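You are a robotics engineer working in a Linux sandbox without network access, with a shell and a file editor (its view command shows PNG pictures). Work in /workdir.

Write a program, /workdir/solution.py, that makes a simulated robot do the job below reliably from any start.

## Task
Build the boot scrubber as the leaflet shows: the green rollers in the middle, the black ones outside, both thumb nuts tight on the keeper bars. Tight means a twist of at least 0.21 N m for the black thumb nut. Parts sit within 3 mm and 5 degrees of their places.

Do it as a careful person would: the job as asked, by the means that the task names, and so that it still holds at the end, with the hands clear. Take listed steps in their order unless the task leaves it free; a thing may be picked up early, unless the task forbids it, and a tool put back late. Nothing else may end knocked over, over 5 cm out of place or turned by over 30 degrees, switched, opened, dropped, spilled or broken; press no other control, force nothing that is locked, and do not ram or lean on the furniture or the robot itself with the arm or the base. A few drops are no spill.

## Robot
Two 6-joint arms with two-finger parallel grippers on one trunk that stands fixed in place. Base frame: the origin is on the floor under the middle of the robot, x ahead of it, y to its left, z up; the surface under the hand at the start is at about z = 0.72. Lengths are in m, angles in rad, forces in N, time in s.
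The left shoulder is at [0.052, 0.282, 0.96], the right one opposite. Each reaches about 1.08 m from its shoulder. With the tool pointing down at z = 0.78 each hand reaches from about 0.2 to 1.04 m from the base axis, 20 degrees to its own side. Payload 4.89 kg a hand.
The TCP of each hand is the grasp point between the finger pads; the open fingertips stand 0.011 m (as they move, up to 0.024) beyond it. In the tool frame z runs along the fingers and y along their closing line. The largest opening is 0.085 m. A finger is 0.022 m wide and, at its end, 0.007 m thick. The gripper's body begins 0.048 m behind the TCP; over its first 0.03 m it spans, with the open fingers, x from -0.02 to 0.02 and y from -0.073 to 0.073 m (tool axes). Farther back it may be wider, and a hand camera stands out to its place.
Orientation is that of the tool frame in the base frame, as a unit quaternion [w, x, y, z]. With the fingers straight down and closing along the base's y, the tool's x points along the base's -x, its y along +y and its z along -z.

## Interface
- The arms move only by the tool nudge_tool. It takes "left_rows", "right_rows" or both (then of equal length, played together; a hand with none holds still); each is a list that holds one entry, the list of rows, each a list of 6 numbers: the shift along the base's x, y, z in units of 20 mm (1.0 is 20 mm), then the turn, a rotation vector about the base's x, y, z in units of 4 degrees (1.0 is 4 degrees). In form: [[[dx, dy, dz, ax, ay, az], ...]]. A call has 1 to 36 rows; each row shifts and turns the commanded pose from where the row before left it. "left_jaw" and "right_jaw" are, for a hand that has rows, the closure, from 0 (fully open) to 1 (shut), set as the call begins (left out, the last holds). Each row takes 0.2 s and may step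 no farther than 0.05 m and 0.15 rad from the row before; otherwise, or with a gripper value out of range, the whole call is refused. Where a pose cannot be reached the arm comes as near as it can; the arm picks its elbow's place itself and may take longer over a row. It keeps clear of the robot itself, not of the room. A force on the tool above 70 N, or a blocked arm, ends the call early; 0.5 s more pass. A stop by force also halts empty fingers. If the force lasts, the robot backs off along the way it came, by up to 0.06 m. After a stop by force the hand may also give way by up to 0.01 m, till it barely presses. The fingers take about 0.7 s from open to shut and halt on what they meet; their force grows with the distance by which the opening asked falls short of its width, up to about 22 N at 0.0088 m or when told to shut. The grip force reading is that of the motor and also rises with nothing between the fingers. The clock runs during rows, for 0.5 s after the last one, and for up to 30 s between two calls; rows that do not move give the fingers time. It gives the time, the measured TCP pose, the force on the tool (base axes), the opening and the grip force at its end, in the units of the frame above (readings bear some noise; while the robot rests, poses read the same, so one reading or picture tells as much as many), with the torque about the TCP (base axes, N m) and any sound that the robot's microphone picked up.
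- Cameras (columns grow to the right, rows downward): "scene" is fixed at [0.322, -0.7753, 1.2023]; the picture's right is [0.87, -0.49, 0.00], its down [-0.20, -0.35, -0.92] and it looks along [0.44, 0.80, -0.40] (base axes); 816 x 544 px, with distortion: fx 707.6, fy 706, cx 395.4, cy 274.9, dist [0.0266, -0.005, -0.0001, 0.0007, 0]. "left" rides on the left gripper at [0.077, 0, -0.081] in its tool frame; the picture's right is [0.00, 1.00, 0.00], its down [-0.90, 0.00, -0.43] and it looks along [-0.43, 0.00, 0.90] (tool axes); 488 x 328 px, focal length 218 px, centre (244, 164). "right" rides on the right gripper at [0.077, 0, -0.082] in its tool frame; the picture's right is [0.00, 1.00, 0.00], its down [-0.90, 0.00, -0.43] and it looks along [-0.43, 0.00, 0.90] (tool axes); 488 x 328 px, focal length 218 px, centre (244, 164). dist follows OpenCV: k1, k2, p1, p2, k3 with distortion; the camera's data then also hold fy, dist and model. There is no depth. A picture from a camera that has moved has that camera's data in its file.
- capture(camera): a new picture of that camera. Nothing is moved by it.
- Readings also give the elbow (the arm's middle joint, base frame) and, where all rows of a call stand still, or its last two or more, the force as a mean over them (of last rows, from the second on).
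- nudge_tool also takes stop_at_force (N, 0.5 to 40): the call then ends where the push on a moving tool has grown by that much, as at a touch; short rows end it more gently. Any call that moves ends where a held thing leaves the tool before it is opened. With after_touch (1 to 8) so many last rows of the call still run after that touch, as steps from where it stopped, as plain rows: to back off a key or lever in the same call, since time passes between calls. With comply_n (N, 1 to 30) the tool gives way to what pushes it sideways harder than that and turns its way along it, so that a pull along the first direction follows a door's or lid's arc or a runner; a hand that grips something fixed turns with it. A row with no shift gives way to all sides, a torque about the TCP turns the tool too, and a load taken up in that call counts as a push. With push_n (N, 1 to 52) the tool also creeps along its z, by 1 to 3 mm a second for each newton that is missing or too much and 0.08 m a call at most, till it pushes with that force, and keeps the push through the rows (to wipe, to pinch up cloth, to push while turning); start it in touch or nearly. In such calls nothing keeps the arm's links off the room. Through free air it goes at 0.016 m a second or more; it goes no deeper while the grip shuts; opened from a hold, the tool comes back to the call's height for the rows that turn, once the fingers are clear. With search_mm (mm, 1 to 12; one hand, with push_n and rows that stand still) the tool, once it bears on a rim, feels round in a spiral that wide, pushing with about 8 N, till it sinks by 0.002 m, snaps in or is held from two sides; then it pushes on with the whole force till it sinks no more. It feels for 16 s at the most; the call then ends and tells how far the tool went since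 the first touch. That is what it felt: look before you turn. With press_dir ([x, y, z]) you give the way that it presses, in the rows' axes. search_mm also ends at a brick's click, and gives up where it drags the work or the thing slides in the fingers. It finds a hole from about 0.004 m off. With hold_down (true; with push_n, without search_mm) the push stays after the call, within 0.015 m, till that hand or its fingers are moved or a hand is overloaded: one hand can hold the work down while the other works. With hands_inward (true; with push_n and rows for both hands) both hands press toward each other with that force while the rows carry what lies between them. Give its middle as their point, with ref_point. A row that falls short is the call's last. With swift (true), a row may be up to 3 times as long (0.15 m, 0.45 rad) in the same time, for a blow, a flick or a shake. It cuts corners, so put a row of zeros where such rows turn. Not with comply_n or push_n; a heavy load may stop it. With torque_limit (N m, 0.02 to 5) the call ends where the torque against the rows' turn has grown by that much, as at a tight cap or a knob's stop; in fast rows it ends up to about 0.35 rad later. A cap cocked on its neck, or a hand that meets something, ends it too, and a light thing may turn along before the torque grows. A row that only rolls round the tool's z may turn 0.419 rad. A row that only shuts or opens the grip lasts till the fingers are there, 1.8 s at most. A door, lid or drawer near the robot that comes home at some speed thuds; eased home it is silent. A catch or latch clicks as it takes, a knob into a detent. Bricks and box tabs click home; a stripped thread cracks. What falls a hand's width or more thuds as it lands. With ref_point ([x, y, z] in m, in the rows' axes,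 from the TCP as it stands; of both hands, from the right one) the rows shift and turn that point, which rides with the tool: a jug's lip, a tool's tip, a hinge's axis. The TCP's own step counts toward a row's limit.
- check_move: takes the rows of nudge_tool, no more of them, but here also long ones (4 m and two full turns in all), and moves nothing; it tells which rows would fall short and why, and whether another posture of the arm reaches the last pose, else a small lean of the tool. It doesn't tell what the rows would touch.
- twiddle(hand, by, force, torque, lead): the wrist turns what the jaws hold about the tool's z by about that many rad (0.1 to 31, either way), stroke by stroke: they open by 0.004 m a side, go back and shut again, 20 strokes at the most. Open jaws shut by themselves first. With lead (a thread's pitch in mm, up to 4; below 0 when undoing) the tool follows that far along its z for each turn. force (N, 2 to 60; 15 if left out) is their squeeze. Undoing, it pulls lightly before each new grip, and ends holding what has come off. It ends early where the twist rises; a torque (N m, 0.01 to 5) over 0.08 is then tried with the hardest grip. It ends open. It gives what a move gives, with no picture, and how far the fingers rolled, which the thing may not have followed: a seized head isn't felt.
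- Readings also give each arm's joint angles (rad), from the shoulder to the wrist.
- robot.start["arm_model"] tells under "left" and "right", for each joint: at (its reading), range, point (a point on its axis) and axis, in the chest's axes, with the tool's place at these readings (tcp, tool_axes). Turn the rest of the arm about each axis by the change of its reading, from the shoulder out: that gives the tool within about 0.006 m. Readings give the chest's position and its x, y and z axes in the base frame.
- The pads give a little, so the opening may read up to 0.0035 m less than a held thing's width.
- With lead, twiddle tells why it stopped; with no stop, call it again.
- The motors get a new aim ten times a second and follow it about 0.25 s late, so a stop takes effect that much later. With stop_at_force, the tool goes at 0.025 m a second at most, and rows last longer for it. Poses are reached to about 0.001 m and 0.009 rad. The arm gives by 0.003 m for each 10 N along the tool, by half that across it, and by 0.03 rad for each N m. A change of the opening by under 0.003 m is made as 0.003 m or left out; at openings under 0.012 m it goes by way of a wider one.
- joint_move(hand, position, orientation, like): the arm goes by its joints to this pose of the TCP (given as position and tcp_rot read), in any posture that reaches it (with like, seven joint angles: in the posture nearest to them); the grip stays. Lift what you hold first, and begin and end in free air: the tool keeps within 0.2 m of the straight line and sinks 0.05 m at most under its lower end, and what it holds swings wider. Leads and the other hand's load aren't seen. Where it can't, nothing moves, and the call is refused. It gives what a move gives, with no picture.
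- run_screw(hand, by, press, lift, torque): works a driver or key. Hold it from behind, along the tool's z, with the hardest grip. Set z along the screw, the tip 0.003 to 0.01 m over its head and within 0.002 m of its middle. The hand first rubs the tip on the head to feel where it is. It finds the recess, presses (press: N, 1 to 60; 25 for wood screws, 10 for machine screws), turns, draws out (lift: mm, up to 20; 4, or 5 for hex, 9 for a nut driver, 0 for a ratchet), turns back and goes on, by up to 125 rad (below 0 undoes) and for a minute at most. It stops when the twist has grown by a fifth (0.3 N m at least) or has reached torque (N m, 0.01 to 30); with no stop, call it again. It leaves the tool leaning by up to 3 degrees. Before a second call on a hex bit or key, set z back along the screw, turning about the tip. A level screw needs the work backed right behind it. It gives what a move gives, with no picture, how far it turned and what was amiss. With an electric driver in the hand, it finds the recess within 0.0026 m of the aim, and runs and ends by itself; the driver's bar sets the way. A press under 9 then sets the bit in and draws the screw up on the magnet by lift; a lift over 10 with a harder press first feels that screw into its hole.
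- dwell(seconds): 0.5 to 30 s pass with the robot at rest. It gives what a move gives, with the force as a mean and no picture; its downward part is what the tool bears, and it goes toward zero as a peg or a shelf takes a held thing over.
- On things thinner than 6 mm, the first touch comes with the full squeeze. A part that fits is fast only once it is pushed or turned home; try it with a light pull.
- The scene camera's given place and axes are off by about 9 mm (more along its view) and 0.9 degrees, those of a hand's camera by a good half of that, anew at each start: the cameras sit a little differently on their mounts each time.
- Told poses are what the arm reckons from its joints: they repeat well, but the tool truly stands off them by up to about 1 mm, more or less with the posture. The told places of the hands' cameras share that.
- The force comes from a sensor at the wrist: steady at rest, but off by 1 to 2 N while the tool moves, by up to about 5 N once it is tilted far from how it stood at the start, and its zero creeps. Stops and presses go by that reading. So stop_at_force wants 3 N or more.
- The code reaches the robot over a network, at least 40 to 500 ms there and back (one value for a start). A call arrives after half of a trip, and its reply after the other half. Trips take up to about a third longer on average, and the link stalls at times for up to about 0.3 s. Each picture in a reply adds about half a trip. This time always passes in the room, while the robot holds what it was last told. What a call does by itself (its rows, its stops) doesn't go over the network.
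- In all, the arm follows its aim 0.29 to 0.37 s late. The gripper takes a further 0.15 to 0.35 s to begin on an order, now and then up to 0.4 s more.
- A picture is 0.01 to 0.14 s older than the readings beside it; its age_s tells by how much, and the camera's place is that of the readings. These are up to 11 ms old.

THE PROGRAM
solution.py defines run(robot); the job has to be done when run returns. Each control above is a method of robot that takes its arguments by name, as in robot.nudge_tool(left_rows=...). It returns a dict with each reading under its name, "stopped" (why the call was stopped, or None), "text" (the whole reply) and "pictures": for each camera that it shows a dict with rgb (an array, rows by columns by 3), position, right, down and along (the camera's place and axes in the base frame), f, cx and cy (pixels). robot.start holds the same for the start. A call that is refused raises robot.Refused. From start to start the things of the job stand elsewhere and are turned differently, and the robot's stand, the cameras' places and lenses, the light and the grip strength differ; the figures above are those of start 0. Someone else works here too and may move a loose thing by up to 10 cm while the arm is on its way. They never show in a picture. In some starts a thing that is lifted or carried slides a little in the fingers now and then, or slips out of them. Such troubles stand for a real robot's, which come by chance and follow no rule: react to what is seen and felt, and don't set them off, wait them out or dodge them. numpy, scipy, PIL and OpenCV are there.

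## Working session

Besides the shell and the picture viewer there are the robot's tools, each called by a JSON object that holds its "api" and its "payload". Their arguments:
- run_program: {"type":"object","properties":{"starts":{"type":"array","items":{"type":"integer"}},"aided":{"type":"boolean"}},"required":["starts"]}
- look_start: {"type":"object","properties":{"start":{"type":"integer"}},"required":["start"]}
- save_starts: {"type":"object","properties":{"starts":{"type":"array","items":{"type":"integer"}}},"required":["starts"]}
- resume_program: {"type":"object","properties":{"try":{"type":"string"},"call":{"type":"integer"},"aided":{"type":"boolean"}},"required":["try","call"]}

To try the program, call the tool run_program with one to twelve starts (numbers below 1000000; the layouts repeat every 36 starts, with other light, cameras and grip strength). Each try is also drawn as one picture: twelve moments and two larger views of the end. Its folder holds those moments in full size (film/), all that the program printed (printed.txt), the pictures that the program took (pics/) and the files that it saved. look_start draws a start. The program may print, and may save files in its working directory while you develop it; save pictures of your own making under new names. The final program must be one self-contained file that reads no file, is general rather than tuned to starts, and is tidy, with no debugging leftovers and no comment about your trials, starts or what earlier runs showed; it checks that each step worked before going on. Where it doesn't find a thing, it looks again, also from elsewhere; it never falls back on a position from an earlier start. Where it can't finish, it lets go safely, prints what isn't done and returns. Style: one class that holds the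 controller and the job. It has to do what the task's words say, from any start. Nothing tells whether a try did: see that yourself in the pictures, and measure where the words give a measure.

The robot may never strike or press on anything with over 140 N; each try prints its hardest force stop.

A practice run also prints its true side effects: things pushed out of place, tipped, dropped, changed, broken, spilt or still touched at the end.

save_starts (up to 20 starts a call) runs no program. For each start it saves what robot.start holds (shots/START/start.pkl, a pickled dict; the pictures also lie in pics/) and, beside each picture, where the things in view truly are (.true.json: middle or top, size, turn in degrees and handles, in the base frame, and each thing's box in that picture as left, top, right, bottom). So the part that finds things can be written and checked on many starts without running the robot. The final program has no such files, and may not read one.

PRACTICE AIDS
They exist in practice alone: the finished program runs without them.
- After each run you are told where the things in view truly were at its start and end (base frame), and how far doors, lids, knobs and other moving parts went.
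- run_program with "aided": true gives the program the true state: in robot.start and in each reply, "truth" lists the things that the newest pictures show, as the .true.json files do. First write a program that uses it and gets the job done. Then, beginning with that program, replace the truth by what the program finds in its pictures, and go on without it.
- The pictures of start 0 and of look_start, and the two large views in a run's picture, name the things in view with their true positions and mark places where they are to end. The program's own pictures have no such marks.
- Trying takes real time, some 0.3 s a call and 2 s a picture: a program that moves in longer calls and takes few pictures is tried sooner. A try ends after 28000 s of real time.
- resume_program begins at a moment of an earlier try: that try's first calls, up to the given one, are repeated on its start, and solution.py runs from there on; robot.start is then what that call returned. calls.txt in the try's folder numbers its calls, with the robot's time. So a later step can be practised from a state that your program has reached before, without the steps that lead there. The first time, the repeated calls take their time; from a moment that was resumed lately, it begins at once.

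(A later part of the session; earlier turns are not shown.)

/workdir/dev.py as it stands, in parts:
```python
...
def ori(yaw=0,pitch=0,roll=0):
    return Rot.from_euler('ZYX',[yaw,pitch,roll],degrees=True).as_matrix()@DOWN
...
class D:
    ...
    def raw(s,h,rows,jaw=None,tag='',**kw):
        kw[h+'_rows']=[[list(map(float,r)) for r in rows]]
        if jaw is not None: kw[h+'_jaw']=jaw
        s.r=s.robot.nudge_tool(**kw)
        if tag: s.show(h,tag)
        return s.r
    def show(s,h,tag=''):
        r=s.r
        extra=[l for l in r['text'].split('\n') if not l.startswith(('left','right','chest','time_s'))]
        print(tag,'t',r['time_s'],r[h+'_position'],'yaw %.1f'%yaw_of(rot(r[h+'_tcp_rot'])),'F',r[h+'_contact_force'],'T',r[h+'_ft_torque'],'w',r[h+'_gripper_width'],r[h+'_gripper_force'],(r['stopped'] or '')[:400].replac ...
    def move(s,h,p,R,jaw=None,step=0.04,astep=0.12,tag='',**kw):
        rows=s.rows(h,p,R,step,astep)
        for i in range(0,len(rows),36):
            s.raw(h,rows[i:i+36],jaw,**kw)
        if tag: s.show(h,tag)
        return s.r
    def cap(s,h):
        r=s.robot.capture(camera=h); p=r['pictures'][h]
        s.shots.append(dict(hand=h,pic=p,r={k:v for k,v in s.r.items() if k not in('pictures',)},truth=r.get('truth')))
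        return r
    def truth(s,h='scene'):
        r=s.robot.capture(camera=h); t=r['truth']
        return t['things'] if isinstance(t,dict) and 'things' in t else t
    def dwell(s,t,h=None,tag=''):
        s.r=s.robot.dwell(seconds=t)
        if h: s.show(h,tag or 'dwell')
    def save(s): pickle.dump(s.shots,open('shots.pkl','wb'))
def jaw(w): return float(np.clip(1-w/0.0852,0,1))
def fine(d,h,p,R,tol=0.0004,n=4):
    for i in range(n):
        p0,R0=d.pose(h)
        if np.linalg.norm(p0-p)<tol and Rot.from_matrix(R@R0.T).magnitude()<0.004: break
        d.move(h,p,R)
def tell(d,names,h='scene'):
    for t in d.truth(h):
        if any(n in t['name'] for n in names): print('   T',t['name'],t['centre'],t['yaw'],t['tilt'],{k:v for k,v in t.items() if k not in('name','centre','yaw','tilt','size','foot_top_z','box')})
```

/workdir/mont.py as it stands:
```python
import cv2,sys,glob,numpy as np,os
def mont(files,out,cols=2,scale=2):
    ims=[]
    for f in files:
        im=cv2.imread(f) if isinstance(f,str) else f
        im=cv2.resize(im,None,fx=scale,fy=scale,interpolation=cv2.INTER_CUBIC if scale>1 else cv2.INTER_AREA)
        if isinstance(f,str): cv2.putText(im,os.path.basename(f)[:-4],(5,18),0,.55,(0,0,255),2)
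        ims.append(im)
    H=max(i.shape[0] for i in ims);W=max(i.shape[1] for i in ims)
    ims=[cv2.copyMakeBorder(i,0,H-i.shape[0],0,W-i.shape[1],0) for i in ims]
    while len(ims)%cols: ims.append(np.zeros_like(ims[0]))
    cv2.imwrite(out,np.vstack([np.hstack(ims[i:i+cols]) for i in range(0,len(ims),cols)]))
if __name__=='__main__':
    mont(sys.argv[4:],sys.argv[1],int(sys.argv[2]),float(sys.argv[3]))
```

{"api": "resume_program", "payload": {"try": "runs/005_start0", "call": 136, "aided": true}}

```text
start 0: the program ran to its end; ended at 231 s after 44 calls; force stops 0; side effects: boot frame is still touched; picture: runs/006_start0/film.png
truly, at the start (base frame, m): black brush roller middle [0.773, 0.106, 0.754], turned 0.0 degrees; green brush roller middle [0.773, 0.168, 0.754], turned 0.0 degrees; green brush roller middle [0.773, -0.226, 0.754], turned 0.0 degrees; black brush roller middle [0.773, -0.288, 0.754], turned 0.0 degrees; yellow keeper bar middle [0.682, 0.239, 0.738], turned 103.0 degrees; yellow keeper bar middle [0.773, -0.35, 0.738], turned -90.0 degrees; black thumb nut middle [0.867, 0.309, 0.74], turned 6.0 degrees; black thumb nut middle [0.856, -0.397, 0.74], turned 46.0 degrees; boot scrubber frame middle [0.773, -0.06, 0.763], turned -90.0 degrees; boot scrubber kit board middle [0.763, -0.06, 0.739], turned -90.0 degrees; blue work t-shirt middle [0.855, 0.452, 0.774], its own corners (two of the hem, then the upper outer ends) [[0.894, 0.531, 0.722], [0.853, 0.487, 0.721], [0.801, 0.536, 0.746], [0.837, 0.53, 0.721]], the middle of its top edge [0.847, 0.436, 0.813], 10% lying open
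truly, at the end (base frame, m): black brush roller middle [0.689, -0.061, 0.763], turned -90.0 degrees; green brush roller middle [0.746, -0.06, 0.763], turned -90.0 degrees; green brush roller middle [0.801, -0.061, 0.763], turned 90.0 degrees; black brush roller middle [0.857, -0.061, 0.763], turned 90.0 degrees; yellow keeper bar middle [0.682, 0.239, 0.738], turned 103.0 degrees; yellow keeper bar middle [0.774, -0.16, 0.774], turned -90.0 degrees; black thumb nut middle [0.867, 0.309, 0.74], turned 6.0 degrees; black thumb nut middle [0.845, -0.316, 0.74], turned 55.0 degrees; boot scrubber frame middle [0.773, -0.06, 0.763], turned -90.0 degrees; boot scrubber kit board middle [0.763, -0.06, 0.739], turned -90.0 degrees; blue work t-shirt middle [0.855, 0.452, 0.774], its own corners (two of the hem, then the upper outer ends) [[0.894, 0.531, 0.722], [0.853, 0.487, 0.721], [0.801, 0.536, 0.746], [0.837, 0.53, 0.721]], the middle of its top edge [0.847, 0.436, 0.813], 10% lying open; boot scrubber leaflet middle [1.1, -0.115, 0.853], turned -91.0 degrees
oint angles', 'right_elbow', 'chest position', 'chest axes', 'fingers rolled', 'strokes', 'truth', 'pictures'])
tw t 224.9 [0.7743, -0.1589, 0.8176] yaw 0.1 F [0.5, -0.9, 0.6] T [0.13, 0.07, 0.01] w 0.0 17.9 the jaws are shut, and hold nothing ['fingers rolled: 0.0', 'strokes: 0', 'stopped: the jaws are shut, and hold nothing']
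   T black thumb nut [0.867, 0.309, 0.74] 6.0 0 {}
   T black thumb nut [0.845, -0.316, 0.74] 55.0 0 {}
dict_keys(['stopped', 'text', 'time_s', 'left_position', 'left_tcp_rot', 'left_contact_force', 'left_mean force', 'left_ft_torque', 'left_gripper_width', 'left_gripper_force', 'left_joint angles', 'left_elbow', 'right_position', 'right_tcp_rot', 'right_contact_force', 'right_mean force', 'right_ft_torque', 'right_gripper_width', 'right_gripper_force', 'right_joint angles', 'right_elbow', 'chest position', 'chest axes', 'fingers rolled', 'strokes', 'truth', 'pictures'])
tw t 227.8 [0.7743, -0.1589, 0.8176] yaw 0.1 F [0.5, -1.2, 0.2] T [0.16, 0.06, 0.0] w 0.0 17.9 the jaws are shut, and hold nothing ['fingers rolled: 0.0', 'strokes: 0', 'stopped: the jaws are shut, and hold nothing']
   T black thumb nut [0.867, 0.309, 0.74] 6.0 0 {}
   T black thumb nut [0.845, -0.316, 0.74] 55.0 0 {}
dict_keys(['stopped', 'text', 'time_s', 'left_position', 'left_tcp_rot', 'left_contact_force', 'left_mean force', 'left_ft_torque', 'left_gripper_width', 'left_gripper_force', 'left_joint angles', 'left_elbow', 'right_position', 'right_tcp_rot', 'right_contact_force', 'right_mean force', 'right_ft_torque', 'right_gripper_width', 'right_gripper_force', 'right_joint angles', 'right_elbow', 'chest position', 'chest axes', 'fingers rolled', 'strokes', 'truth', 'pictures'])
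tw t 230.7 [0.7743, -0.1589, 0.8176] yaw 0.1 F [0.3, -0.5, 0.7] T [0.08, 0.03, -0.01] w 0.0 17.6 the jaws are shut, and hold nothing ['fingers rolled: 0.0', 'strokes: 0', 'stopped: the jaws are shut, and hold nothing']
   T black thumb nut [0.867, 0.309, 0.74] 6.0 0 {}
   T black thumb nut [0.845, -0.316, 0.74] 55.0 0 {}
dict_keys(['stopped', 'text', 'time_s', 'left_position', 'left_tcp_rot', 'left_contact_force', 'left_mean force', 'left_ft_torque', 'left_gripper_width', 'left_gripper_force', 'left_joint angles', 'left_elbow', 'right_position', 'right_tcp_rot', 'right_contact_force', 'right_mean force', 'right_ft_torque', 'right_gripper_width', 'right_gripper_force', 'right_joint angles', 'right_elbow', 'chest position', 'chest axes', 'fingers rolled', 'strokes', 'truth', 'pictures'])
```

```bash
cd /workdir; grep -v dict_keys runs/006_start0/printed.txt | cut -c1-300 | head -22;  P=runs/006_start0/pics; python3 mont.py view/a.png 3 1.33 $(ls $P/*right.png | head -7 | tail -6)
```

```text
dwell t 171.0 [0.7736, -0.1597, 0.7942] yaw -0.3 F [0.5, -0.4, 0.3] T [0.07, 0.04, 0.01] w 0.02 22.1  []
push t 172.9 [0.7737, -0.1597, 0.7941] yaw -0.2 F [-1.7, -1.4, 8.8] T [0.12, 0.14, -0.18] w 0.02 22.0  []
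   T yellow keeper bar [0.682, 0.239, 0.738] 103.0 0 {}
   T yellow keeper bar [0.774, -0.16, 0.774] -90.0 0 {}
open t 175.3 [0.7737, -0.1597, 0.7942] yaw -0.2 F [0.2, -0.5, 0.8] T [0.08, 0.03, 0.01] w 0.0324 0.0  []
   T yellow keeper bar [0.682, 0.239, 0.738] 103.0 0 {}
   T yellow keeper bar [0.774, -0.16, 0.774] -90.0 3 {}
shut t 188.1 [0.8553, -0.3975, 0.7586] yaw 0.1 F [0.5, -0.3, -0.5] T [0.05, 0.06, 0.0] w 0.0 18.1  []
up t 190.3 [0.8559, -0.3968, 0.8403] yaw 0.1 F [0.3, -1.3, -0.6] T [0.2, 0.05, -0.01] w 0.0 17.7  []
over t 198.2 [0.7731, -0.1599, 0.8285] yaw 0.1 F [-0.2, -0.7, 0.0] T [0.11, -0.04, 0.0] w 0.0 17.7  []
   T black thumb nut [0.867, 0.309, 0.74] 6.0 0 {}
   T black thumb nut [0.845, -0.316, 0.74] 55.0 0 {}
touch t 201.1 [0.7724, -0.1596, 0.8175] yaw 0.1 F [0.1, -0.6, 1.4] T [0.09, 0.01, 0.0] w 0.0 17.2 stopped in row 9 (right hand): FORCE []
   T black thumb nut [0.867, 0.309, 0.74] 6.0 0 {}
   T black thumb nut [0.845, -0.316, 0.74] 55.0 0 {}
search t 219.2 [0.7743, -0.1589, 0.8175] yaw 0.1 F [-1.2, -0.2, 5.3] T [0.09, 0.07, 0.0] w 0.0 17.9  ['the right tool went since the first touch: [0.0017, 0.0004, 0.0]']
   T black thumb nut [0.867, 0.309, 0.74] 6.0 0 {}
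   T black thumb nut [0.845, -0.316, 0.74] 55.0 0 {}
tw t 222.1 [0.7743, -0.1589, 0.8176] yaw 0.1 F [0.2, -1.1, 0.7] T [0.16, 0.04, 0.0] w 0.0 17.5 the jaws are shut, and hold nothing ['fingers rolled: 0.0', 'strokes: 0', 'stopped: the jaws are shut, and hold nothing']
   T black thumb nut [0.867, 0.309, 0.74] 6.0 0 {}
   T black thumb nut [0.845, -0.316, 0.74] 55.0 0 {}
tw t 224.9 [0.7743, -0.1589, 0.8176] yaw 0.1 F [0.5, -0.9, 0.6] T [0.13, 0.07, 0.01] w 0.0 17.9 the jaws are shut, and hold nothing ['fingers rolled: 0.0', 'strokes: 0', 'stopped: the jaws are shut, and hold nothing']
```

View /workdir/view/a.png

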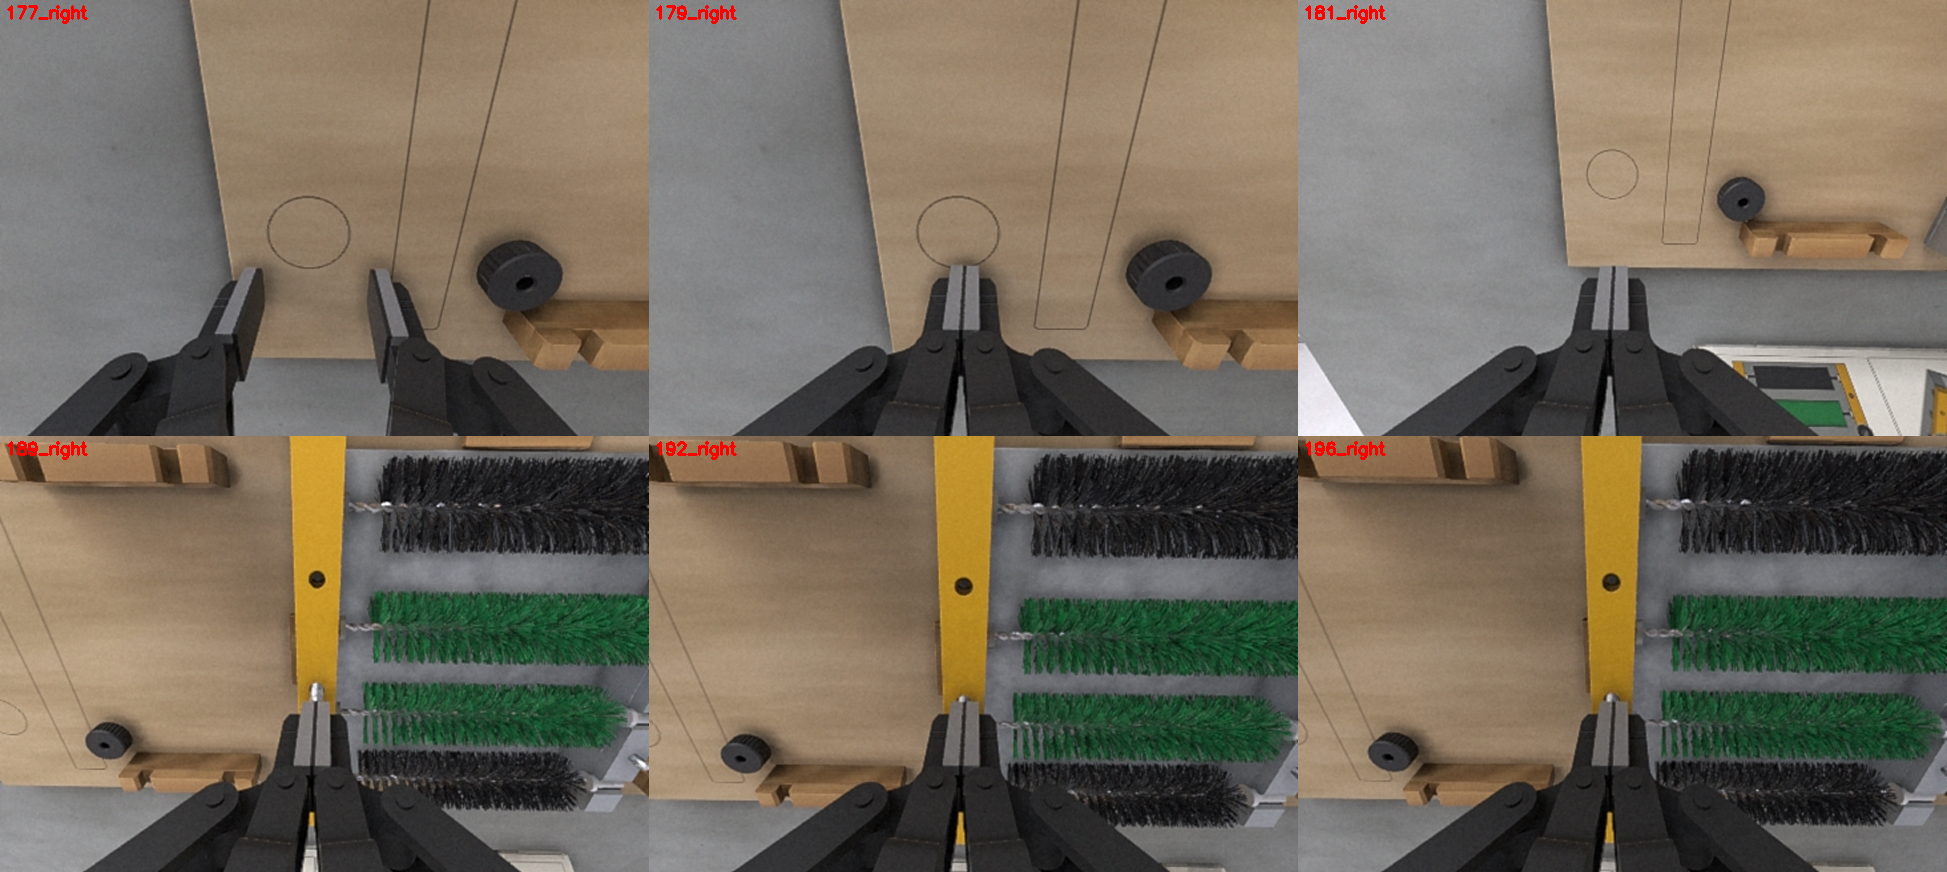

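```bash
cd /workdir; cat > solution.py <<'EOF'
import sys; sys.path.insert(0,'/workdir')
from dev import *
def run(robot):
    d=D(robot); F=np.array([0.773,-0.06,0]); h='right'
    d.dwell(.5,h)
    d.raw(h,[[0]*6]*2,jaw(.032),tag='open'); tell(d,['bar'])
    d.move(h,F+[0,-.1,.86],ori(0),0,step=.02); tell(d,['bar'])
    d.move(h,F+[0,-.16,.86],ori(90,-30))
    d.move(h,F+[0,-.135,.80],ori(90,-35)); d.cap(h)
    d.move(h,F+[0,-.16,.86],ori(90,-30))
    d.move(h,F+[-.14,-.1,.86],ori(0,-35));d.move(h,F+[-.14,-.1,.79],ori(0,-35)); d.cap(h)
    d.move(h,F+[-.14,-.1,.86],ori(0))
    N=np.array([.856,-.397,0])
    d.move(h,N+[0,0,.82],ori(0),jaw(.045)); d.move(h,N+[0,0,.79],ori(0))
    N=np.array([t['centre'] for t in d.truth(h) if 'nut' in t['name']][0])*[1,1,0]; print(N)
    d.move(h,N+[0,0,.79],ori(0))
    d.move(h,N+[0,0,.759],ori(0),step=.02); fine(d,h,N+[0,0,.759],ori(0)); d.cap(h)
    d.raw(h,[[0]*6]*2,1,tag='shut'); d.cap(h)
    d.move(h,N+[0,0,.84],ori(0),step=.02,tag='up'); d.cap(h)
    d.move(h,F+[0,-.1,.84],ori(0)); d.move(h,F+[0,-.1,.828],ori(0)); fine(d,h,F+[0,-.1,.828],ori(0)); d.show(h,'over'); d.cap(h); tell(d,['nut'],h)
    d.move(h,F+[0,-.1,.80],ori(0),step=.002,stop_at_force=4,tag='touch'); d.cap(h); tell(d,['nut'],h)
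    d.raw(h,[[0]*6]*3,push_n=5,tag='push'); d.cap(h); tell(d,['nut'],h)
    for i in range(6):
        d.r=robot.twiddle(hand=h,by=12,force=15,lead=1.0,torque=0.3); d.show(h,'tw'); d.cap(h); tell(d,['nut','bar'],h)
    d.save()
EOF
```

```text
(no output)
```

{"api": "resume_program", "payload": {"try": "runs/005_start0", "call": 136, "aided": true}}

```text
start 0: the program ran to its end; ended at 244 s after 59 calls; force stops 0; side effects: shirt was pushed out of place; picture: runs/007_start0/film.png
truly, at the start (base frame, m): black brush roller middle [0.773, 0.106, 0.754], turned 0.0 degrees; green brush roller middle [0.773, 0.168, 0.754], turned 0.0 degrees; green brush roller middle [0.773, -0.226, 0.754], turned 0.0 degrees; black brush roller middle [0.773, -0.288, 0.754], turned 0.0 degrees; yellow keeper bar middle [0.682, 0.239, 0.738], turned 103.0 degrees; yellow keeper bar middle [0.773, -0.35, 0.738], turned -90.0 degrees; black thumb nut middle [0.867, 0.309, 0.74], turned 6.0 degrees; black thumb nut middle [0.856, -0.397, 0.74], turned 46.0 degrees; boot scrubber frame middle [0.773, -0.06, 0.763], turned -90.0 degrees; boot scrubber kit board middle [0.763, -0.06, 0.739], turned -90.0 degrees; blue work t-shirt middle [0.855, 0.452, 0.774], its own corners (two of the hem, then the upper outer ends) [[0.894, 0.531, 0.722], [0.853, 0.487, 0.721], [0.801, 0.536, 0.746], [0.837, 0.53, 0.721]], the middle of its top edge [0.847, 0.436, 0.813], 10% lying open
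truly, at the end (base frame, m): black brush roller middle [0.68, 0.115, 0.763], turned -84.0 degrees; green brush roller middle [0.736, 0.122, 0.763], turned -84.0 degrees; green brush roller middle [0.791, 0.127, 0.763], turned 96.0 degrees; black brush roller middle [0.847, 0.133, 0.763], turned 96.0 degrees; yellow keeper bar middle [0.643, 0.413, 0.738], turned 109.0 degrees; yellow keeper bar middle [0.773, 0.026, 0.775], turned -84.0 degrees; black thumb nut middle [0.817, 0.471, 0.743], turned -16.0 degrees; black thumb nut middle [0.859, -0.125, 0.74], turned 38.0 degrees; boot scrubber frame middle [0.763, 0.125, 0.763], turned -84.0 degrees; boot scrubber kit board middle [0.753, 0.123, 0.739], turned -84.0 degrees; boot scrubber leaflet middle [1.1, -0.115, 0.853], turned -91.0 degrees; blue work t-shirt middle [0.84, 0.538, 0.774], its own corners (two of the hem, then the upper outer ends) [[0.904, 0.598, 0.717], [0.844, 0.565, 0.721], [0.796, 0.599, 0.726], [0.833, 0.593, 0.711]], the middle of its top edge [0.83, 0.525, 0.816], 9% lying open
 ['fingers rolled: 0.0', 'strokes: 0', 'stopped: the jaws are shut, and hold nothing']
   T yellow keeper bar [0.643, 0.413, 0.738] 109.0 0 {}
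   T yellow keeper bar [0.773, 0.026, 0.775] -84.0 1 {}
   T black thumb nut [0.817, 0.471, 0.743] -16.0 38 {}
   T black thumb nut [0.859, -0.125, 0.74] 38.0 0 {}
tw t 231.1 [0.7735, -0.1599, 0.7931] yaw 0.1 F [0.5, -0.5, -0.2] T [0.08, 0.07, 0.0] w 0.0 17.4 the jaws are shut, and hold nothing ['fingers rolled: 0.0', 'strokes: 0', 'stopped: the jaws are shut, and hold nothing']
   T yellow keeper bar [0.643, 0.413, 0.738] 109.0 0 {}
   T yellow keeper bar [0.773, 0.026, 0.775] -84.0 1 {}
   T black thumb nut [0.817, 0.471, 0.743] -16.0 38 {}
   T black thumb nut [0.859, -0.125, 0.74] 38.0 0 {}
tw t 233.9 [0.7735, -0.1599, 0.7931] yaw 0.1 F [0.6, -0.3, -0.4] T [0.04, 0.08, 0.01] w 0.0 17.7 the jaws are shut, and hold nothing ['fingers rolled: 0.0', 'strokes: 0', 'stopped: the jaws are shut, and hold nothing']
   T yellow keeper bar [0.643, 0.413, 0.738] 109.0 0 {}
   T yellow keeper bar [0.773, 0.026, 0.775] -84.0 1 {}
   T black thumb nut [0.817, 0.471, 0.743] -16.0 38 {}
   T black thumb nut [0.859, -0.125, 0.74] 38.0 0 {}
tw t 237.0 [0.7735, -0.1599, 0.7931] yaw 0.1 F [0.6, -0.4, -0.2] T [0.06, 0.09, 0.0] w 0.0 17.7 the jaws are shut, and hold nothing ['fingers rolled: 0.0', 'strokes: 0', 'stopped: the jaws are shut, and hold nothing']
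   T yellow keeper bar [0.643, 0.413, 0.738] 109.0 0 {}
   T yellow keeper bar [0.773, 0.026, 0.775] -84.0 1 {}
   T black thumb nut [0.817, 0.471, 0.743] -16.0 38 {}
   T black thumb nut [0.859, -0.125, 0.74] 38.0 0 {}
tw t 240.1 [0.7735, -0.1599, 0.7931] yaw 0.1 F [0.3, -0.3, -0.3] T [0.05, 0.04, 0.01] w 0.0 17.7 the jaws are shut, and hold nothing ['fingers rolled: 0.0', 'strokes: 0', 'stopped: the jaws are shut, and hold nothing']
   T yellow keeper bar [0.643, 0.413, 0.738] 109.0 0 {}
   T yellow keeper bar [0.773, 0.026, 0.775] -84.0 1 {}
   T black thumb nut [0.817, 0.471, 0.743] -16.0 38 {}
   T black thumb nut [0.859, -0.125, 0.74] 38.0 0 {}
tw t 243.0 [0.7735, -0.1599, 0.7931] yaw 0.1 F [0.6, -0.3, -0.3] T [0.05, 0.08, 0.01] w 0.0 17.1 the jaws are shut, and hold nothing ['fingers rolled: 0.0', 'strokes: 0', 'stopped: the jaws are shut, and hold nothing']
   T yellow keeper bar [0.643, 0.413, 0.738] 109.0 0 {}
   T yellow keeper bar [0.773, 0.026, 0.775] -84.0 1 {}
   T black thumb nut [0.817, 0.471, 0.743] -16.0 38 {}
   T black thumb nut [0.859, -0.125, 0.74] 38.0 0 {}
```

```bash
cd /workdir; cat runs/007_start0/printed.txt | cut -c1-400 | head -42;  P=runs/007_start0/pics; python3 mont.py view/a.png 3 1.33 $(ls $P/*right.png | head -10 | tail -9)
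```

```text
dwell t 171.0 [0.7736, -0.1597, 0.7942] yaw -0.3 F [0.5, -0.4, 0.3] T [0.07, 0.04, 0.01] w 0.02 22.1  []
open t 172.7 [0.7737, -0.1597, 0.7942] yaw 0.2 F [0.6, -0.6, 0.5] T [0.09, 0.08, 0.02] w 0.0324 0.1  []
   T yellow keeper bar [0.682, 0.239, 0.738] 103.0 0 {}
   T yellow keeper bar [0.774, -0.16, 0.774] -90.0 0 {}
   T yellow keeper bar [0.682, 0.239, 0.738] 103.0 0 {}
   T yellow keeper bar [0.774, -0.16, 0.774] -90.0 0 {}
[0.867 0.309 0.   ]
shut t 208.6 [0.86, 0.0511, 0.7872] yaw 0.2 F [6.7, -29.8, 2.1] T [-0.28, -0.09, 0.55] w 0.072 14.9  []
up t 211.0 [0.8576, 0.0576, 0.7887] yaw 0.2 F [5.8, -22.2, 4.0] T [-0.07, -0.02, 0.45] w 0.0692 14.5  []
over t 219.2 [0.7723, -0.1596, 0.8274] yaw -0.5 F [0.4, -0.5, -0.1] T [0.08, 0.06, 0.01] w 0.0 17.4  []
   T black thumb nut [0.817, 0.471, 0.743] -16.0 38 {}
   T black thumb nut [0.859, -0.125, 0.74] 38.0 0 {}
touch t 223.3 [0.7736, -0.16, 0.7999] yaw 0.1 F [-0.4, -0.6, -0.2] T [0.09, -0.07, 0.0] w 0.0 17.5  []
   T black thumb nut [0.817, 0.471, 0.743] -16.0 38 {}
   T black thumb nut [0.859, -0.125, 0.74] 38.0 0 {}
push t 225.3 [0.7734, -0.1599, 0.7928] yaw 0.1 F [0.5, -0.7, -0.4] T [0.1, 0.07, 0.0] w 0.0 17.9  []
   T black thumb nut [0.817, 0.471, 0.743] -16.0 38 {}
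   T black thumb nut [0.859, -0.125, 0.74] 38.0 0 {}
tw t 228.2 [0.7735, -0.1599, 0.7931] yaw 0.1 F [0.6, -0.4, -0.3] T [0.06, 0.09, 0.0] w 0.0 17.4 the jaws are shut, and hold nothing ['fingers rolled: 0.0', 'strokes: 0', 'stopped: the jaws are shut, and hold nothing']
   T yellow keeper bar [0.643, 0.413, 0.738] 109.0 0 {}
   T yellow keeper bar [0.773, 0.026, 0.775] -84.0 1 {}
   T black thumb nut [0.817, 0.471, 0.743] -16.0 38 {}
   T black thumb nut [0.859, -0.125, 0.74] 38.0 0 {}
tw t 231.1 [0.7735, -0.1599, 0.7931] yaw 0.1 F [0.5, -0.5, -0.2] T [0.08, 0.07, 0.0] w 0.0 17.4 the jaws are shut, and hold nothing ['fingers rolled: 0.0', 'strokes: 0', 'stopped: the jaws are shut, and hold nothing']
   T yellow keeper bar [0.643, 0.413, 0.738] 109.0 0 {}
   T yellow keeper bar [0.773, 0.026, 0.775] -84.0 1 {}
   T black thumb nut [0.817, 0.471, 0.743] -16.0 38 {}
   T black thumb nut [0.859, -0.125, 0.74] 38.0 0 {}
tw t 233.9 [0.7735, -0.1599, 0.7931] yaw 0.1 F [0.6, -0.3, -0.4] T [0.04, 0.08, 0.01] w 0.0 17.7 the jaws are shut, and hold nothing ['fingers rolled: 0.0', 'strokes: 0', 'stopped: the jaws are shut, and hold nothing']
   T yellow keeper bar [0.643, 0.413, 0.738] 109.0 0 {}
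   T yellow keeper bar [0.773, 0.026, 0.775] -84.0 1 {}
   T black thumb nut [0.817, 0.471, 0.743] -16.0 38 {}
   T black thumb nut [0.859, -0.125, 0.74] 38.0 0 {}
tw t 237.0 [0.7735, -0.1599, 0.7931] yaw 0.1 F [0.6, -0.4, -0.2] T [0.06, 0.09, 0.0] w 0.0 17.7 the jaws are shut, and hold nothing ['fingers rolled: 0.0', 'strokes: 0', 'stopped: the jaws are shut, and hold nothing']
   T yellow keeper bar [0.643, 0.413, 0.738] 109.0 0 {}
   T yellow keeper bar [0.773, 0.026, 0.775] -84.0 1 {}
   T black thumb nut [0.817, 0.471, 0.743] -16.0 38 {}
   T black thumb nut [0.859, -0.125, 0.74] 38.0 0 {}
tw t 240.1 [0.7735, -0.1599, 0.7931] yaw 0.1 F [0.3, -0.3, -0.3] T [0.05, 0.04, 0.01] w 0.0 17.7 the jaws are shut, and hold nothing ['fingers rolled: 0.0', 'strokes: 0', 'stopped: the jaws are shut, and hold nothing']
   T yellow keeper bar [0.643, 0.413, 0.738] 109.0 0 {}
   T yellow keeper bar [0.773, 0.026, 0.775] -84.0 1 {}
   T black thumb nut [0.817, 0.471, 0.743] -16.0 38 {}
```

View /workdir/view/a.png

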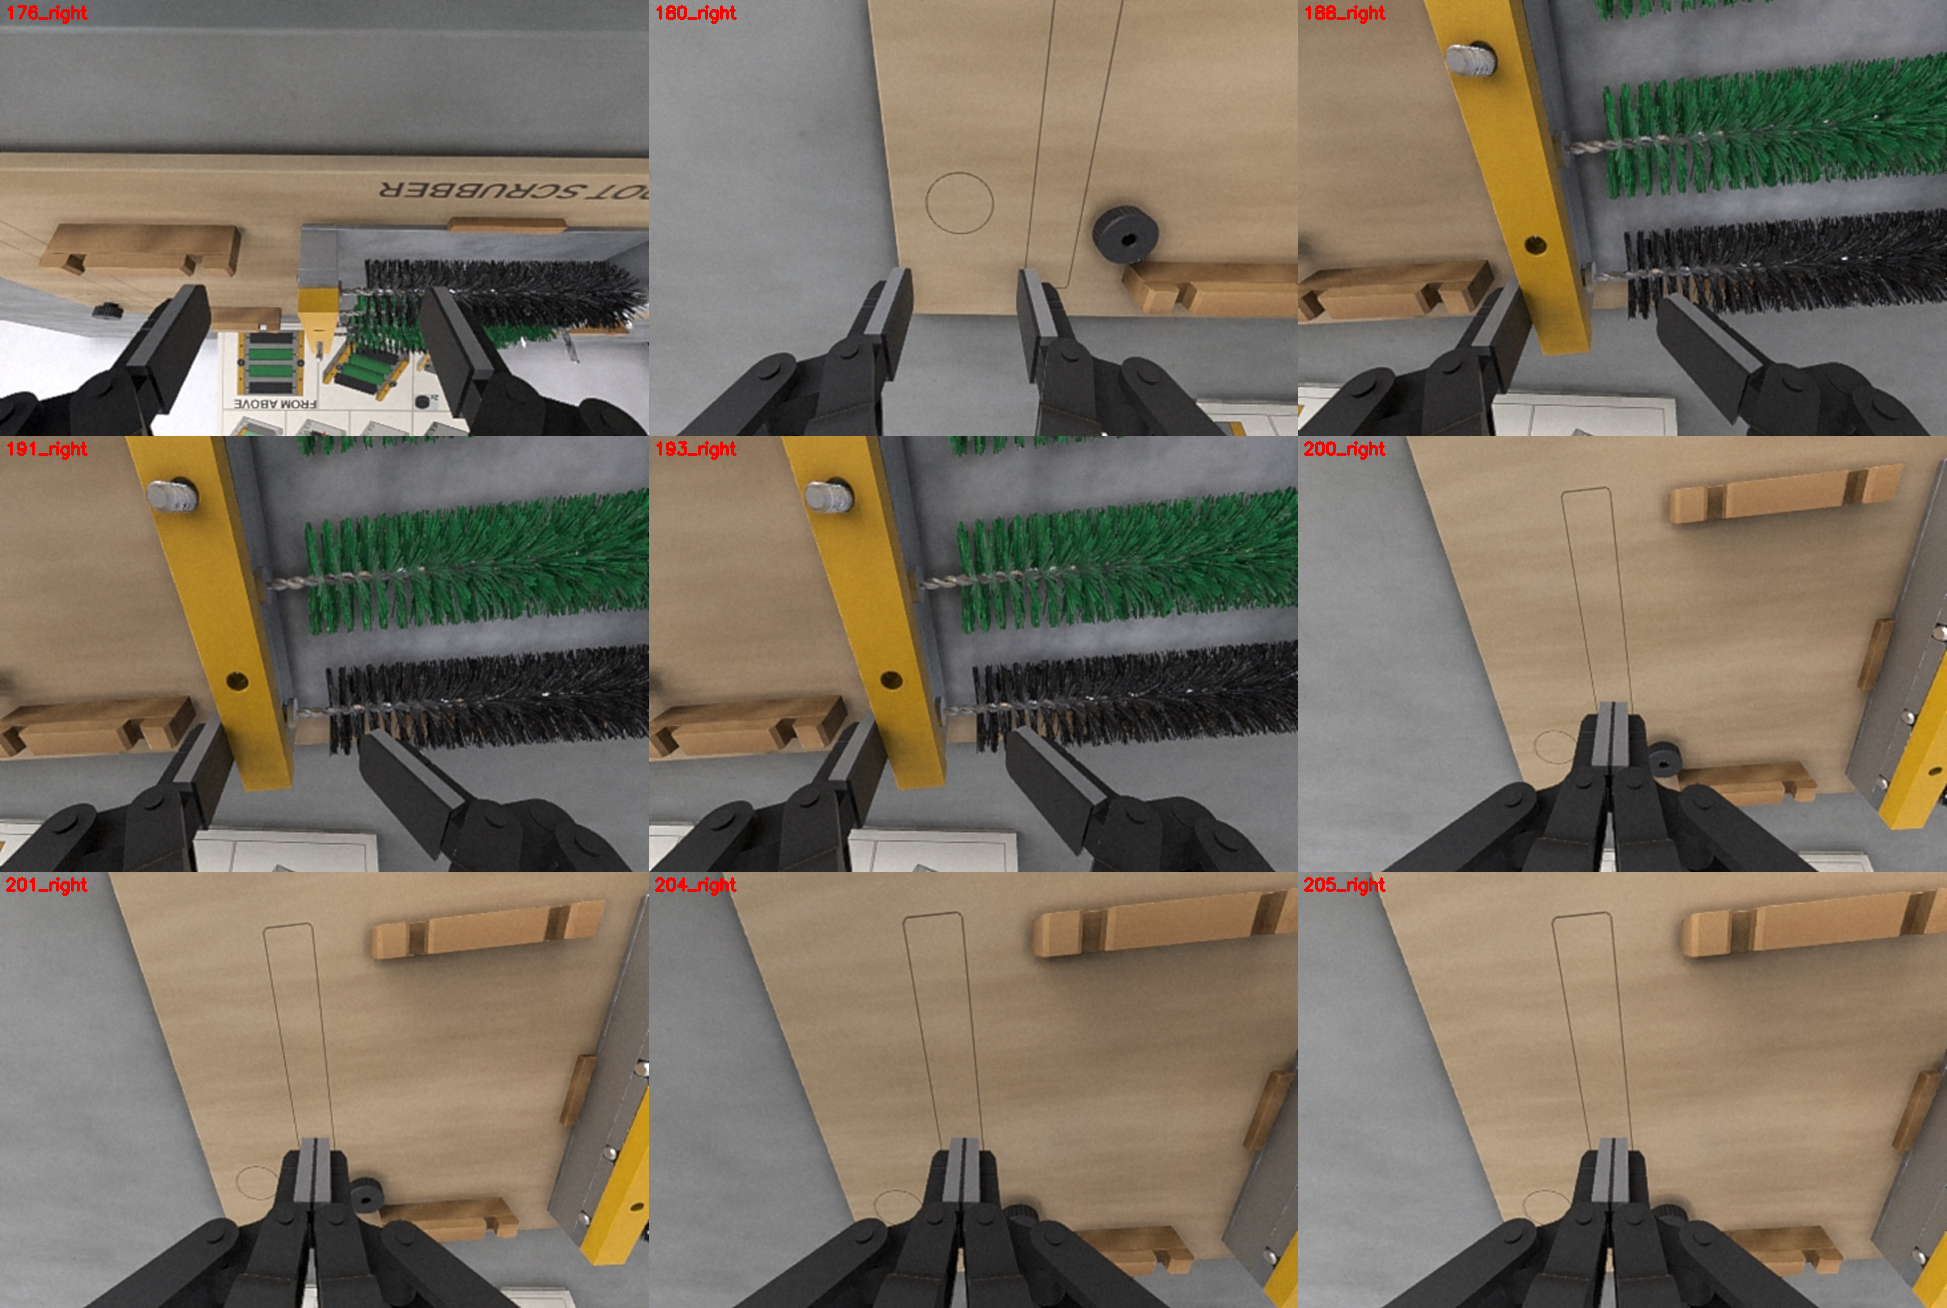

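```bash
cd /workdir; P=runs/007_start0/pics; ls $P | head -8; python3 - <<'EOF'
import cv2,glob
from mont import mont
f=sorted(glob.glob('runs/007_start0/pics/*right.png'))
a=cv2.imread(f[0])[150:290,60:430]; b=cv2.imread(f[1])[140:280,150:330]
mont([a,b],'view/a.png',1,5)
EOF
```

```text
166_scene.json
166_scene.png
168_scene.json
168_scene.png
171_right.json
171_right.png
176_right.json
176_right.png
```

View /workdir/view/a.png

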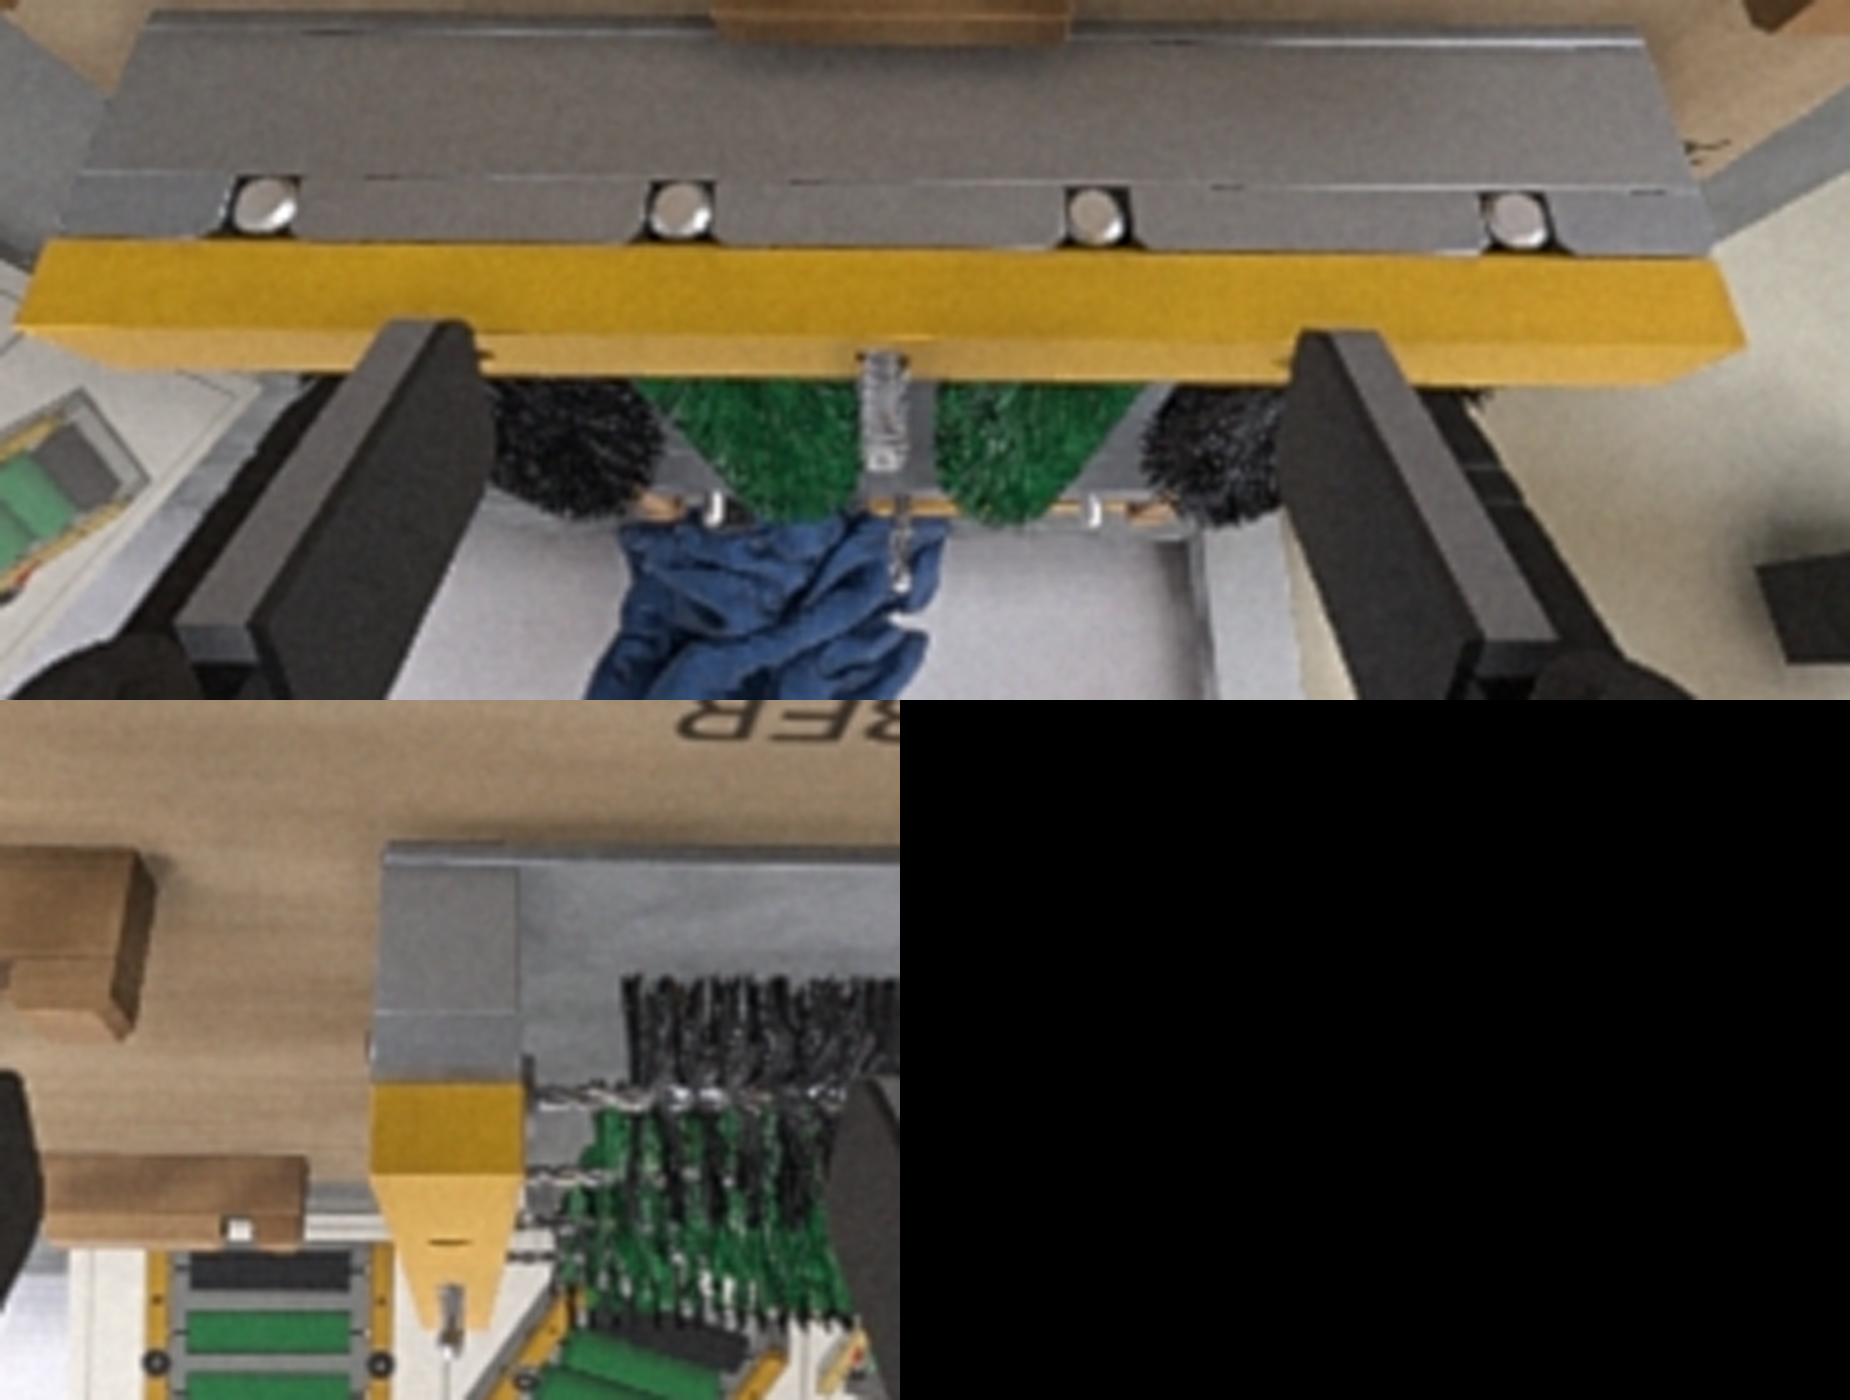

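```bash
cd /workdir; cat > solution.py <<'EOF'
import sys; sys.path.insert(0,'/workdir')
from dev import *
def run(robot):
    d=D(robot); F=np.array([0.773,-0.06,0]); h='right'
    def nut():
        print('   ',[(t['name'][-3:],t['centre'],t['yaw'],t['tilt']) for t in d.cap(h)['truth'] if ('nut' in t['name'] or 'bar' in t['name']) and t['centre'][1]<0])
    d.dwell(.5,h)
    d.raw(h,[[0]*6]*2,jaw(.032))
    d.move(h,F+[0,-.1,.86],ori(0),step=.02)
    N=np.array([.856,-.397,0])
    d.move(h,N+[0,0,.82],ori(0),jaw(.040)); d.move(h,N+[0,0,.79],ori(0))
    N=np.array([t['centre'] for t in d.truth(h) if 'nut' in t['name'] and t['centre'][1]<0][0])*[1,1,0]; print(N)
    d.move(h,N+[0,0,.79],ori(0))
    d.move(h,N+[0,0,.758],ori(0),step=.02,stop_at_force=6); fine(d,h,N+[0,0,.758],ori(0)); d.cap(h)
    d.raw(h,[[0]*6]*2,1,tag='shut'); d.cap(h)
    d.move(h,N+[0,0,.84],ori(0),step=.02,tag='up'); d.cap(h)
    d.move(h,F+[0,-.1,.84],ori(0)); d.move(h,F+[0,-.1,.828],ori(0)); fine(d,h,F+[0,-.1,.828],ori(0)); d.show(h,'over'); nut()
    d.move(h,F+[0,-.1,.80],ori(0),step=.002,stop_at_force=4,tag='touch'); nut()
    d.raw(h,[[0]*6]*3,push_n=5,tag='push'); nut()
    for i in range(6):
        d.r=robot.twiddle(hand=h,by=20,force=15,lead=1.0,torque=0.3); d.show(h,'tw'); nut()
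    d.save()
EOF
```

```text
(no output)
```

{"api": "resume_program", "payload": {"try": "runs/005_start0", "call": 136, "aided": true}}

```text
start 0: the program ran to its end; ended at 537 s after 38 calls; force stops 0; side effects: none; picture: runs/008_start0/film.png
truly, at the start (base frame, m): black brush roller middle [0.773, 0.106, 0.754], turned 0.0 degrees; green brush roller middle [0.773, 0.168, 0.754], turned 0.0 degrees; green brush roller middle [0.773, -0.226, 0.754], turned 0.0 degrees; black brush roller middle [0.773, -0.288, 0.754], turned 0.0 degrees; yellow keeper bar middle [0.682, 0.239, 0.738], turned 103.0 degrees; yellow keeper bar middle [0.773, -0.35, 0.738], turned -90.0 degrees; black thumb nut middle [0.867, 0.309, 0.74], turned 6.0 degrees; black thumb nut middle [0.856, -0.397, 0.74], turned 46.0 degrees; boot scrubber frame middle [0.773, -0.06, 0.763], turned -90.0 degrees; boot scrubber kit board middle [0.763, -0.06, 0.739], turned -90.0 degrees; blue work t-shirt middle [0.855, 0.452, 0.774], its own corners (two of the hem, then the upper outer ends) [[0.894, 0.531, 0.722], [0.853, 0.487, 0.721], [0.801, 0.536, 0.746], [0.837, 0.53, 0.721]], the middle of its top edge [0.847, 0.436, 0.813], 10% lying open
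truly, at the end (base frame, m): black brush roller middle [0.689, -0.061, 0.763], turned -90.0 degrees; green brush roller middle [0.746, -0.06, 0.763], turned -90.0 degrees; green brush roller middle [0.801, -0.061, 0.763], turned 90.0 degrees; black brush roller middle [0.857, -0.061, 0.763], turned 90.0 degrees; yellow keeper bar middle [0.682, 0.239, 0.738], turned 103.0 degrees; yellow keeper bar middle [0.773, -0.16, 0.774], turned -90.0 degrees; black thumb nut middle [0.867, 0.309, 0.74], turned 6.0 degrees; black thumb nut middle [0.773, -0.16, 0.788], turned -13.0 degrees; boot scrubber frame middle [0.773, -0.06, 0.763], turned -90.0 degrees; boot scrubber kit board middle [0.763, -0.06, 0.739], turned -90.0 degrees; blue work t-shirt middle [0.855, 0.452, 0.774], its own corners (two of the hem, then the upper outer ends) [[0.894, 0.531, 0.722], [0.853, 0.487, 0.721], [0.801, 0.536, 0.746], [0.837, 0.53, 0.721]], the middle of its top edge [0.847, 0.436, 0.813], 10% lying open; boot scrubber leaflet middle [1.1, -0.115, 0.853], turned -91.0 degrees
 0.0, -0.5] T [0.04, -0.05, 0.01] w 0.0284 21.6  []
up t 187.7 [0.8438, -0.3181, 0.8397] yaw 0.1 F [-0.2, -0.3, -0.2] T [0.06, -0.03, -0.01] w 0.0284 21.7  []
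over t 195.2 [0.7728, -0.1594, 0.8277] yaw -0.2 F [0.0, -0.7, -0.1] T [0.11, -0.01, 0.0] w 0.0284 21.5  []
    [('bar', [0.774, -0.16, 0.774], -90.0, 0), ('nut', [0.772, -0.16, 0.81], 33.0, 4)]
touch t 198.2 [0.7731, -0.1604, 0.8119] yaw 0.3 F [0.6, -0.7, 1.6] T [0.03, 0.02, 0.01] w 0.028 21.6 stopped in row 11 (right hand): FORCE []
    [('bar', [0.774, -0.16, 0.774], -90.0, 0), ('nut', [0.773, -0.16, 0.794], 33.0, 0)]
push t 200.0 [0.7731, -0.1604, 0.8119] yaw 0.3 F [1.9, -1.9, 4.4] T [0.05, 0.01, 0.02] w 0.028 22.0  []
    [('bar', [0.774, -0.16, 0.774], -90.0, 0), ('nut', [0.773, -0.16, 0.794], 33.0, 0)]
tw t 267.4 [0.773, -0.1601, 0.8094] yaw -139.1 F [-0.1, -0.8, 0.1] T [0.12, -0.03, 0.0] w 0.042 0.1  ['fingers rolled: 18.151', 'strokes: 7']
    [('bar', [0.773, -0.16, 0.774], -90.0, 0), ('nut', [0.773, -0.16, 0.791], 75.0, 0)]
tw t 332.5 [0.7727, -0.1603, 0.8061] yaw -138.5 F [0.1, -0.9, 0.7] T [0.14, 0.0, -0.01] w 0.0416 0.1  ['fingers rolled: 15.708', 'strokes: 6']
    [('bar', [0.773, -0.16, 0.774], -90.0, 0), ('nut', [0.773, -0.16, 0.789], -102.0, 0)]
tw t 370.0 [0.7736, -0.1599, 0.8052] yaw 15.1 F [0.4, -1.1, -0.4] T [0.16, 0.04, 0.0] w 0.0412 0.1 the twist at the wrist rose to the torque asked for ['fingers rolled: 4.363', 'strokes: 4', 'stopped: the twist at the wrist rose to the torque asked for']
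    [('bar', [0.773, -0.16, 0.774], -90.0, 0), ('nut', [0.773, -0.16, 0.788], 3.0, 0)]
tw t 444.2 [0.7727, -0.1602, 0.804] yaw 132.4 F [0.0, -0.9, -0.1] T [0.14, -0.01, 0.0] w 0.0412 0.1 the twist at the wrist rose to the torque asked for ['fingers rolled: 7.208', 'strokes: 9', 'stopped: the twist at the wrist rose to the torque asked for']
    [('bar', [0.773, -0.16, 0.774], -90.0, 0), ('nut', [0.773, -0.16, 0.788], -1.0, 0)]
tw t 522.7 [0.7718, -0.1597, 0.8033] yaw -22.3 F [-0.3, -0.5, 0.2] T [0.09, -0.07, 0.0] w 0.0412 0.0  ['fingers rolled: 11.973', 'strokes: 9']
    [('bar', [0.773, -0.16, 0.774], -90.0, 0), ('nut', [0.773, -0.16, 0.788], -9.0, 0)]
tw t 536.4 [0.7719, -0.1597, 0.8038] yaw -29.5 F [-0.1, -1.2, -0.6] T [0.19, -0.04, 0.0] w 0.0412 0.1 the twist at the wrist rose to the torque asked for ['fingers rolled: 0.0', 'strokes: 2', 'stopped: the twist at the wrist rose to the torque asked for']
    [('bar', [0.773, -0.16, 0.774], -90.0, 0), ('nut', [0.773, -0.16, 0.788], -13.0, 0)]
```

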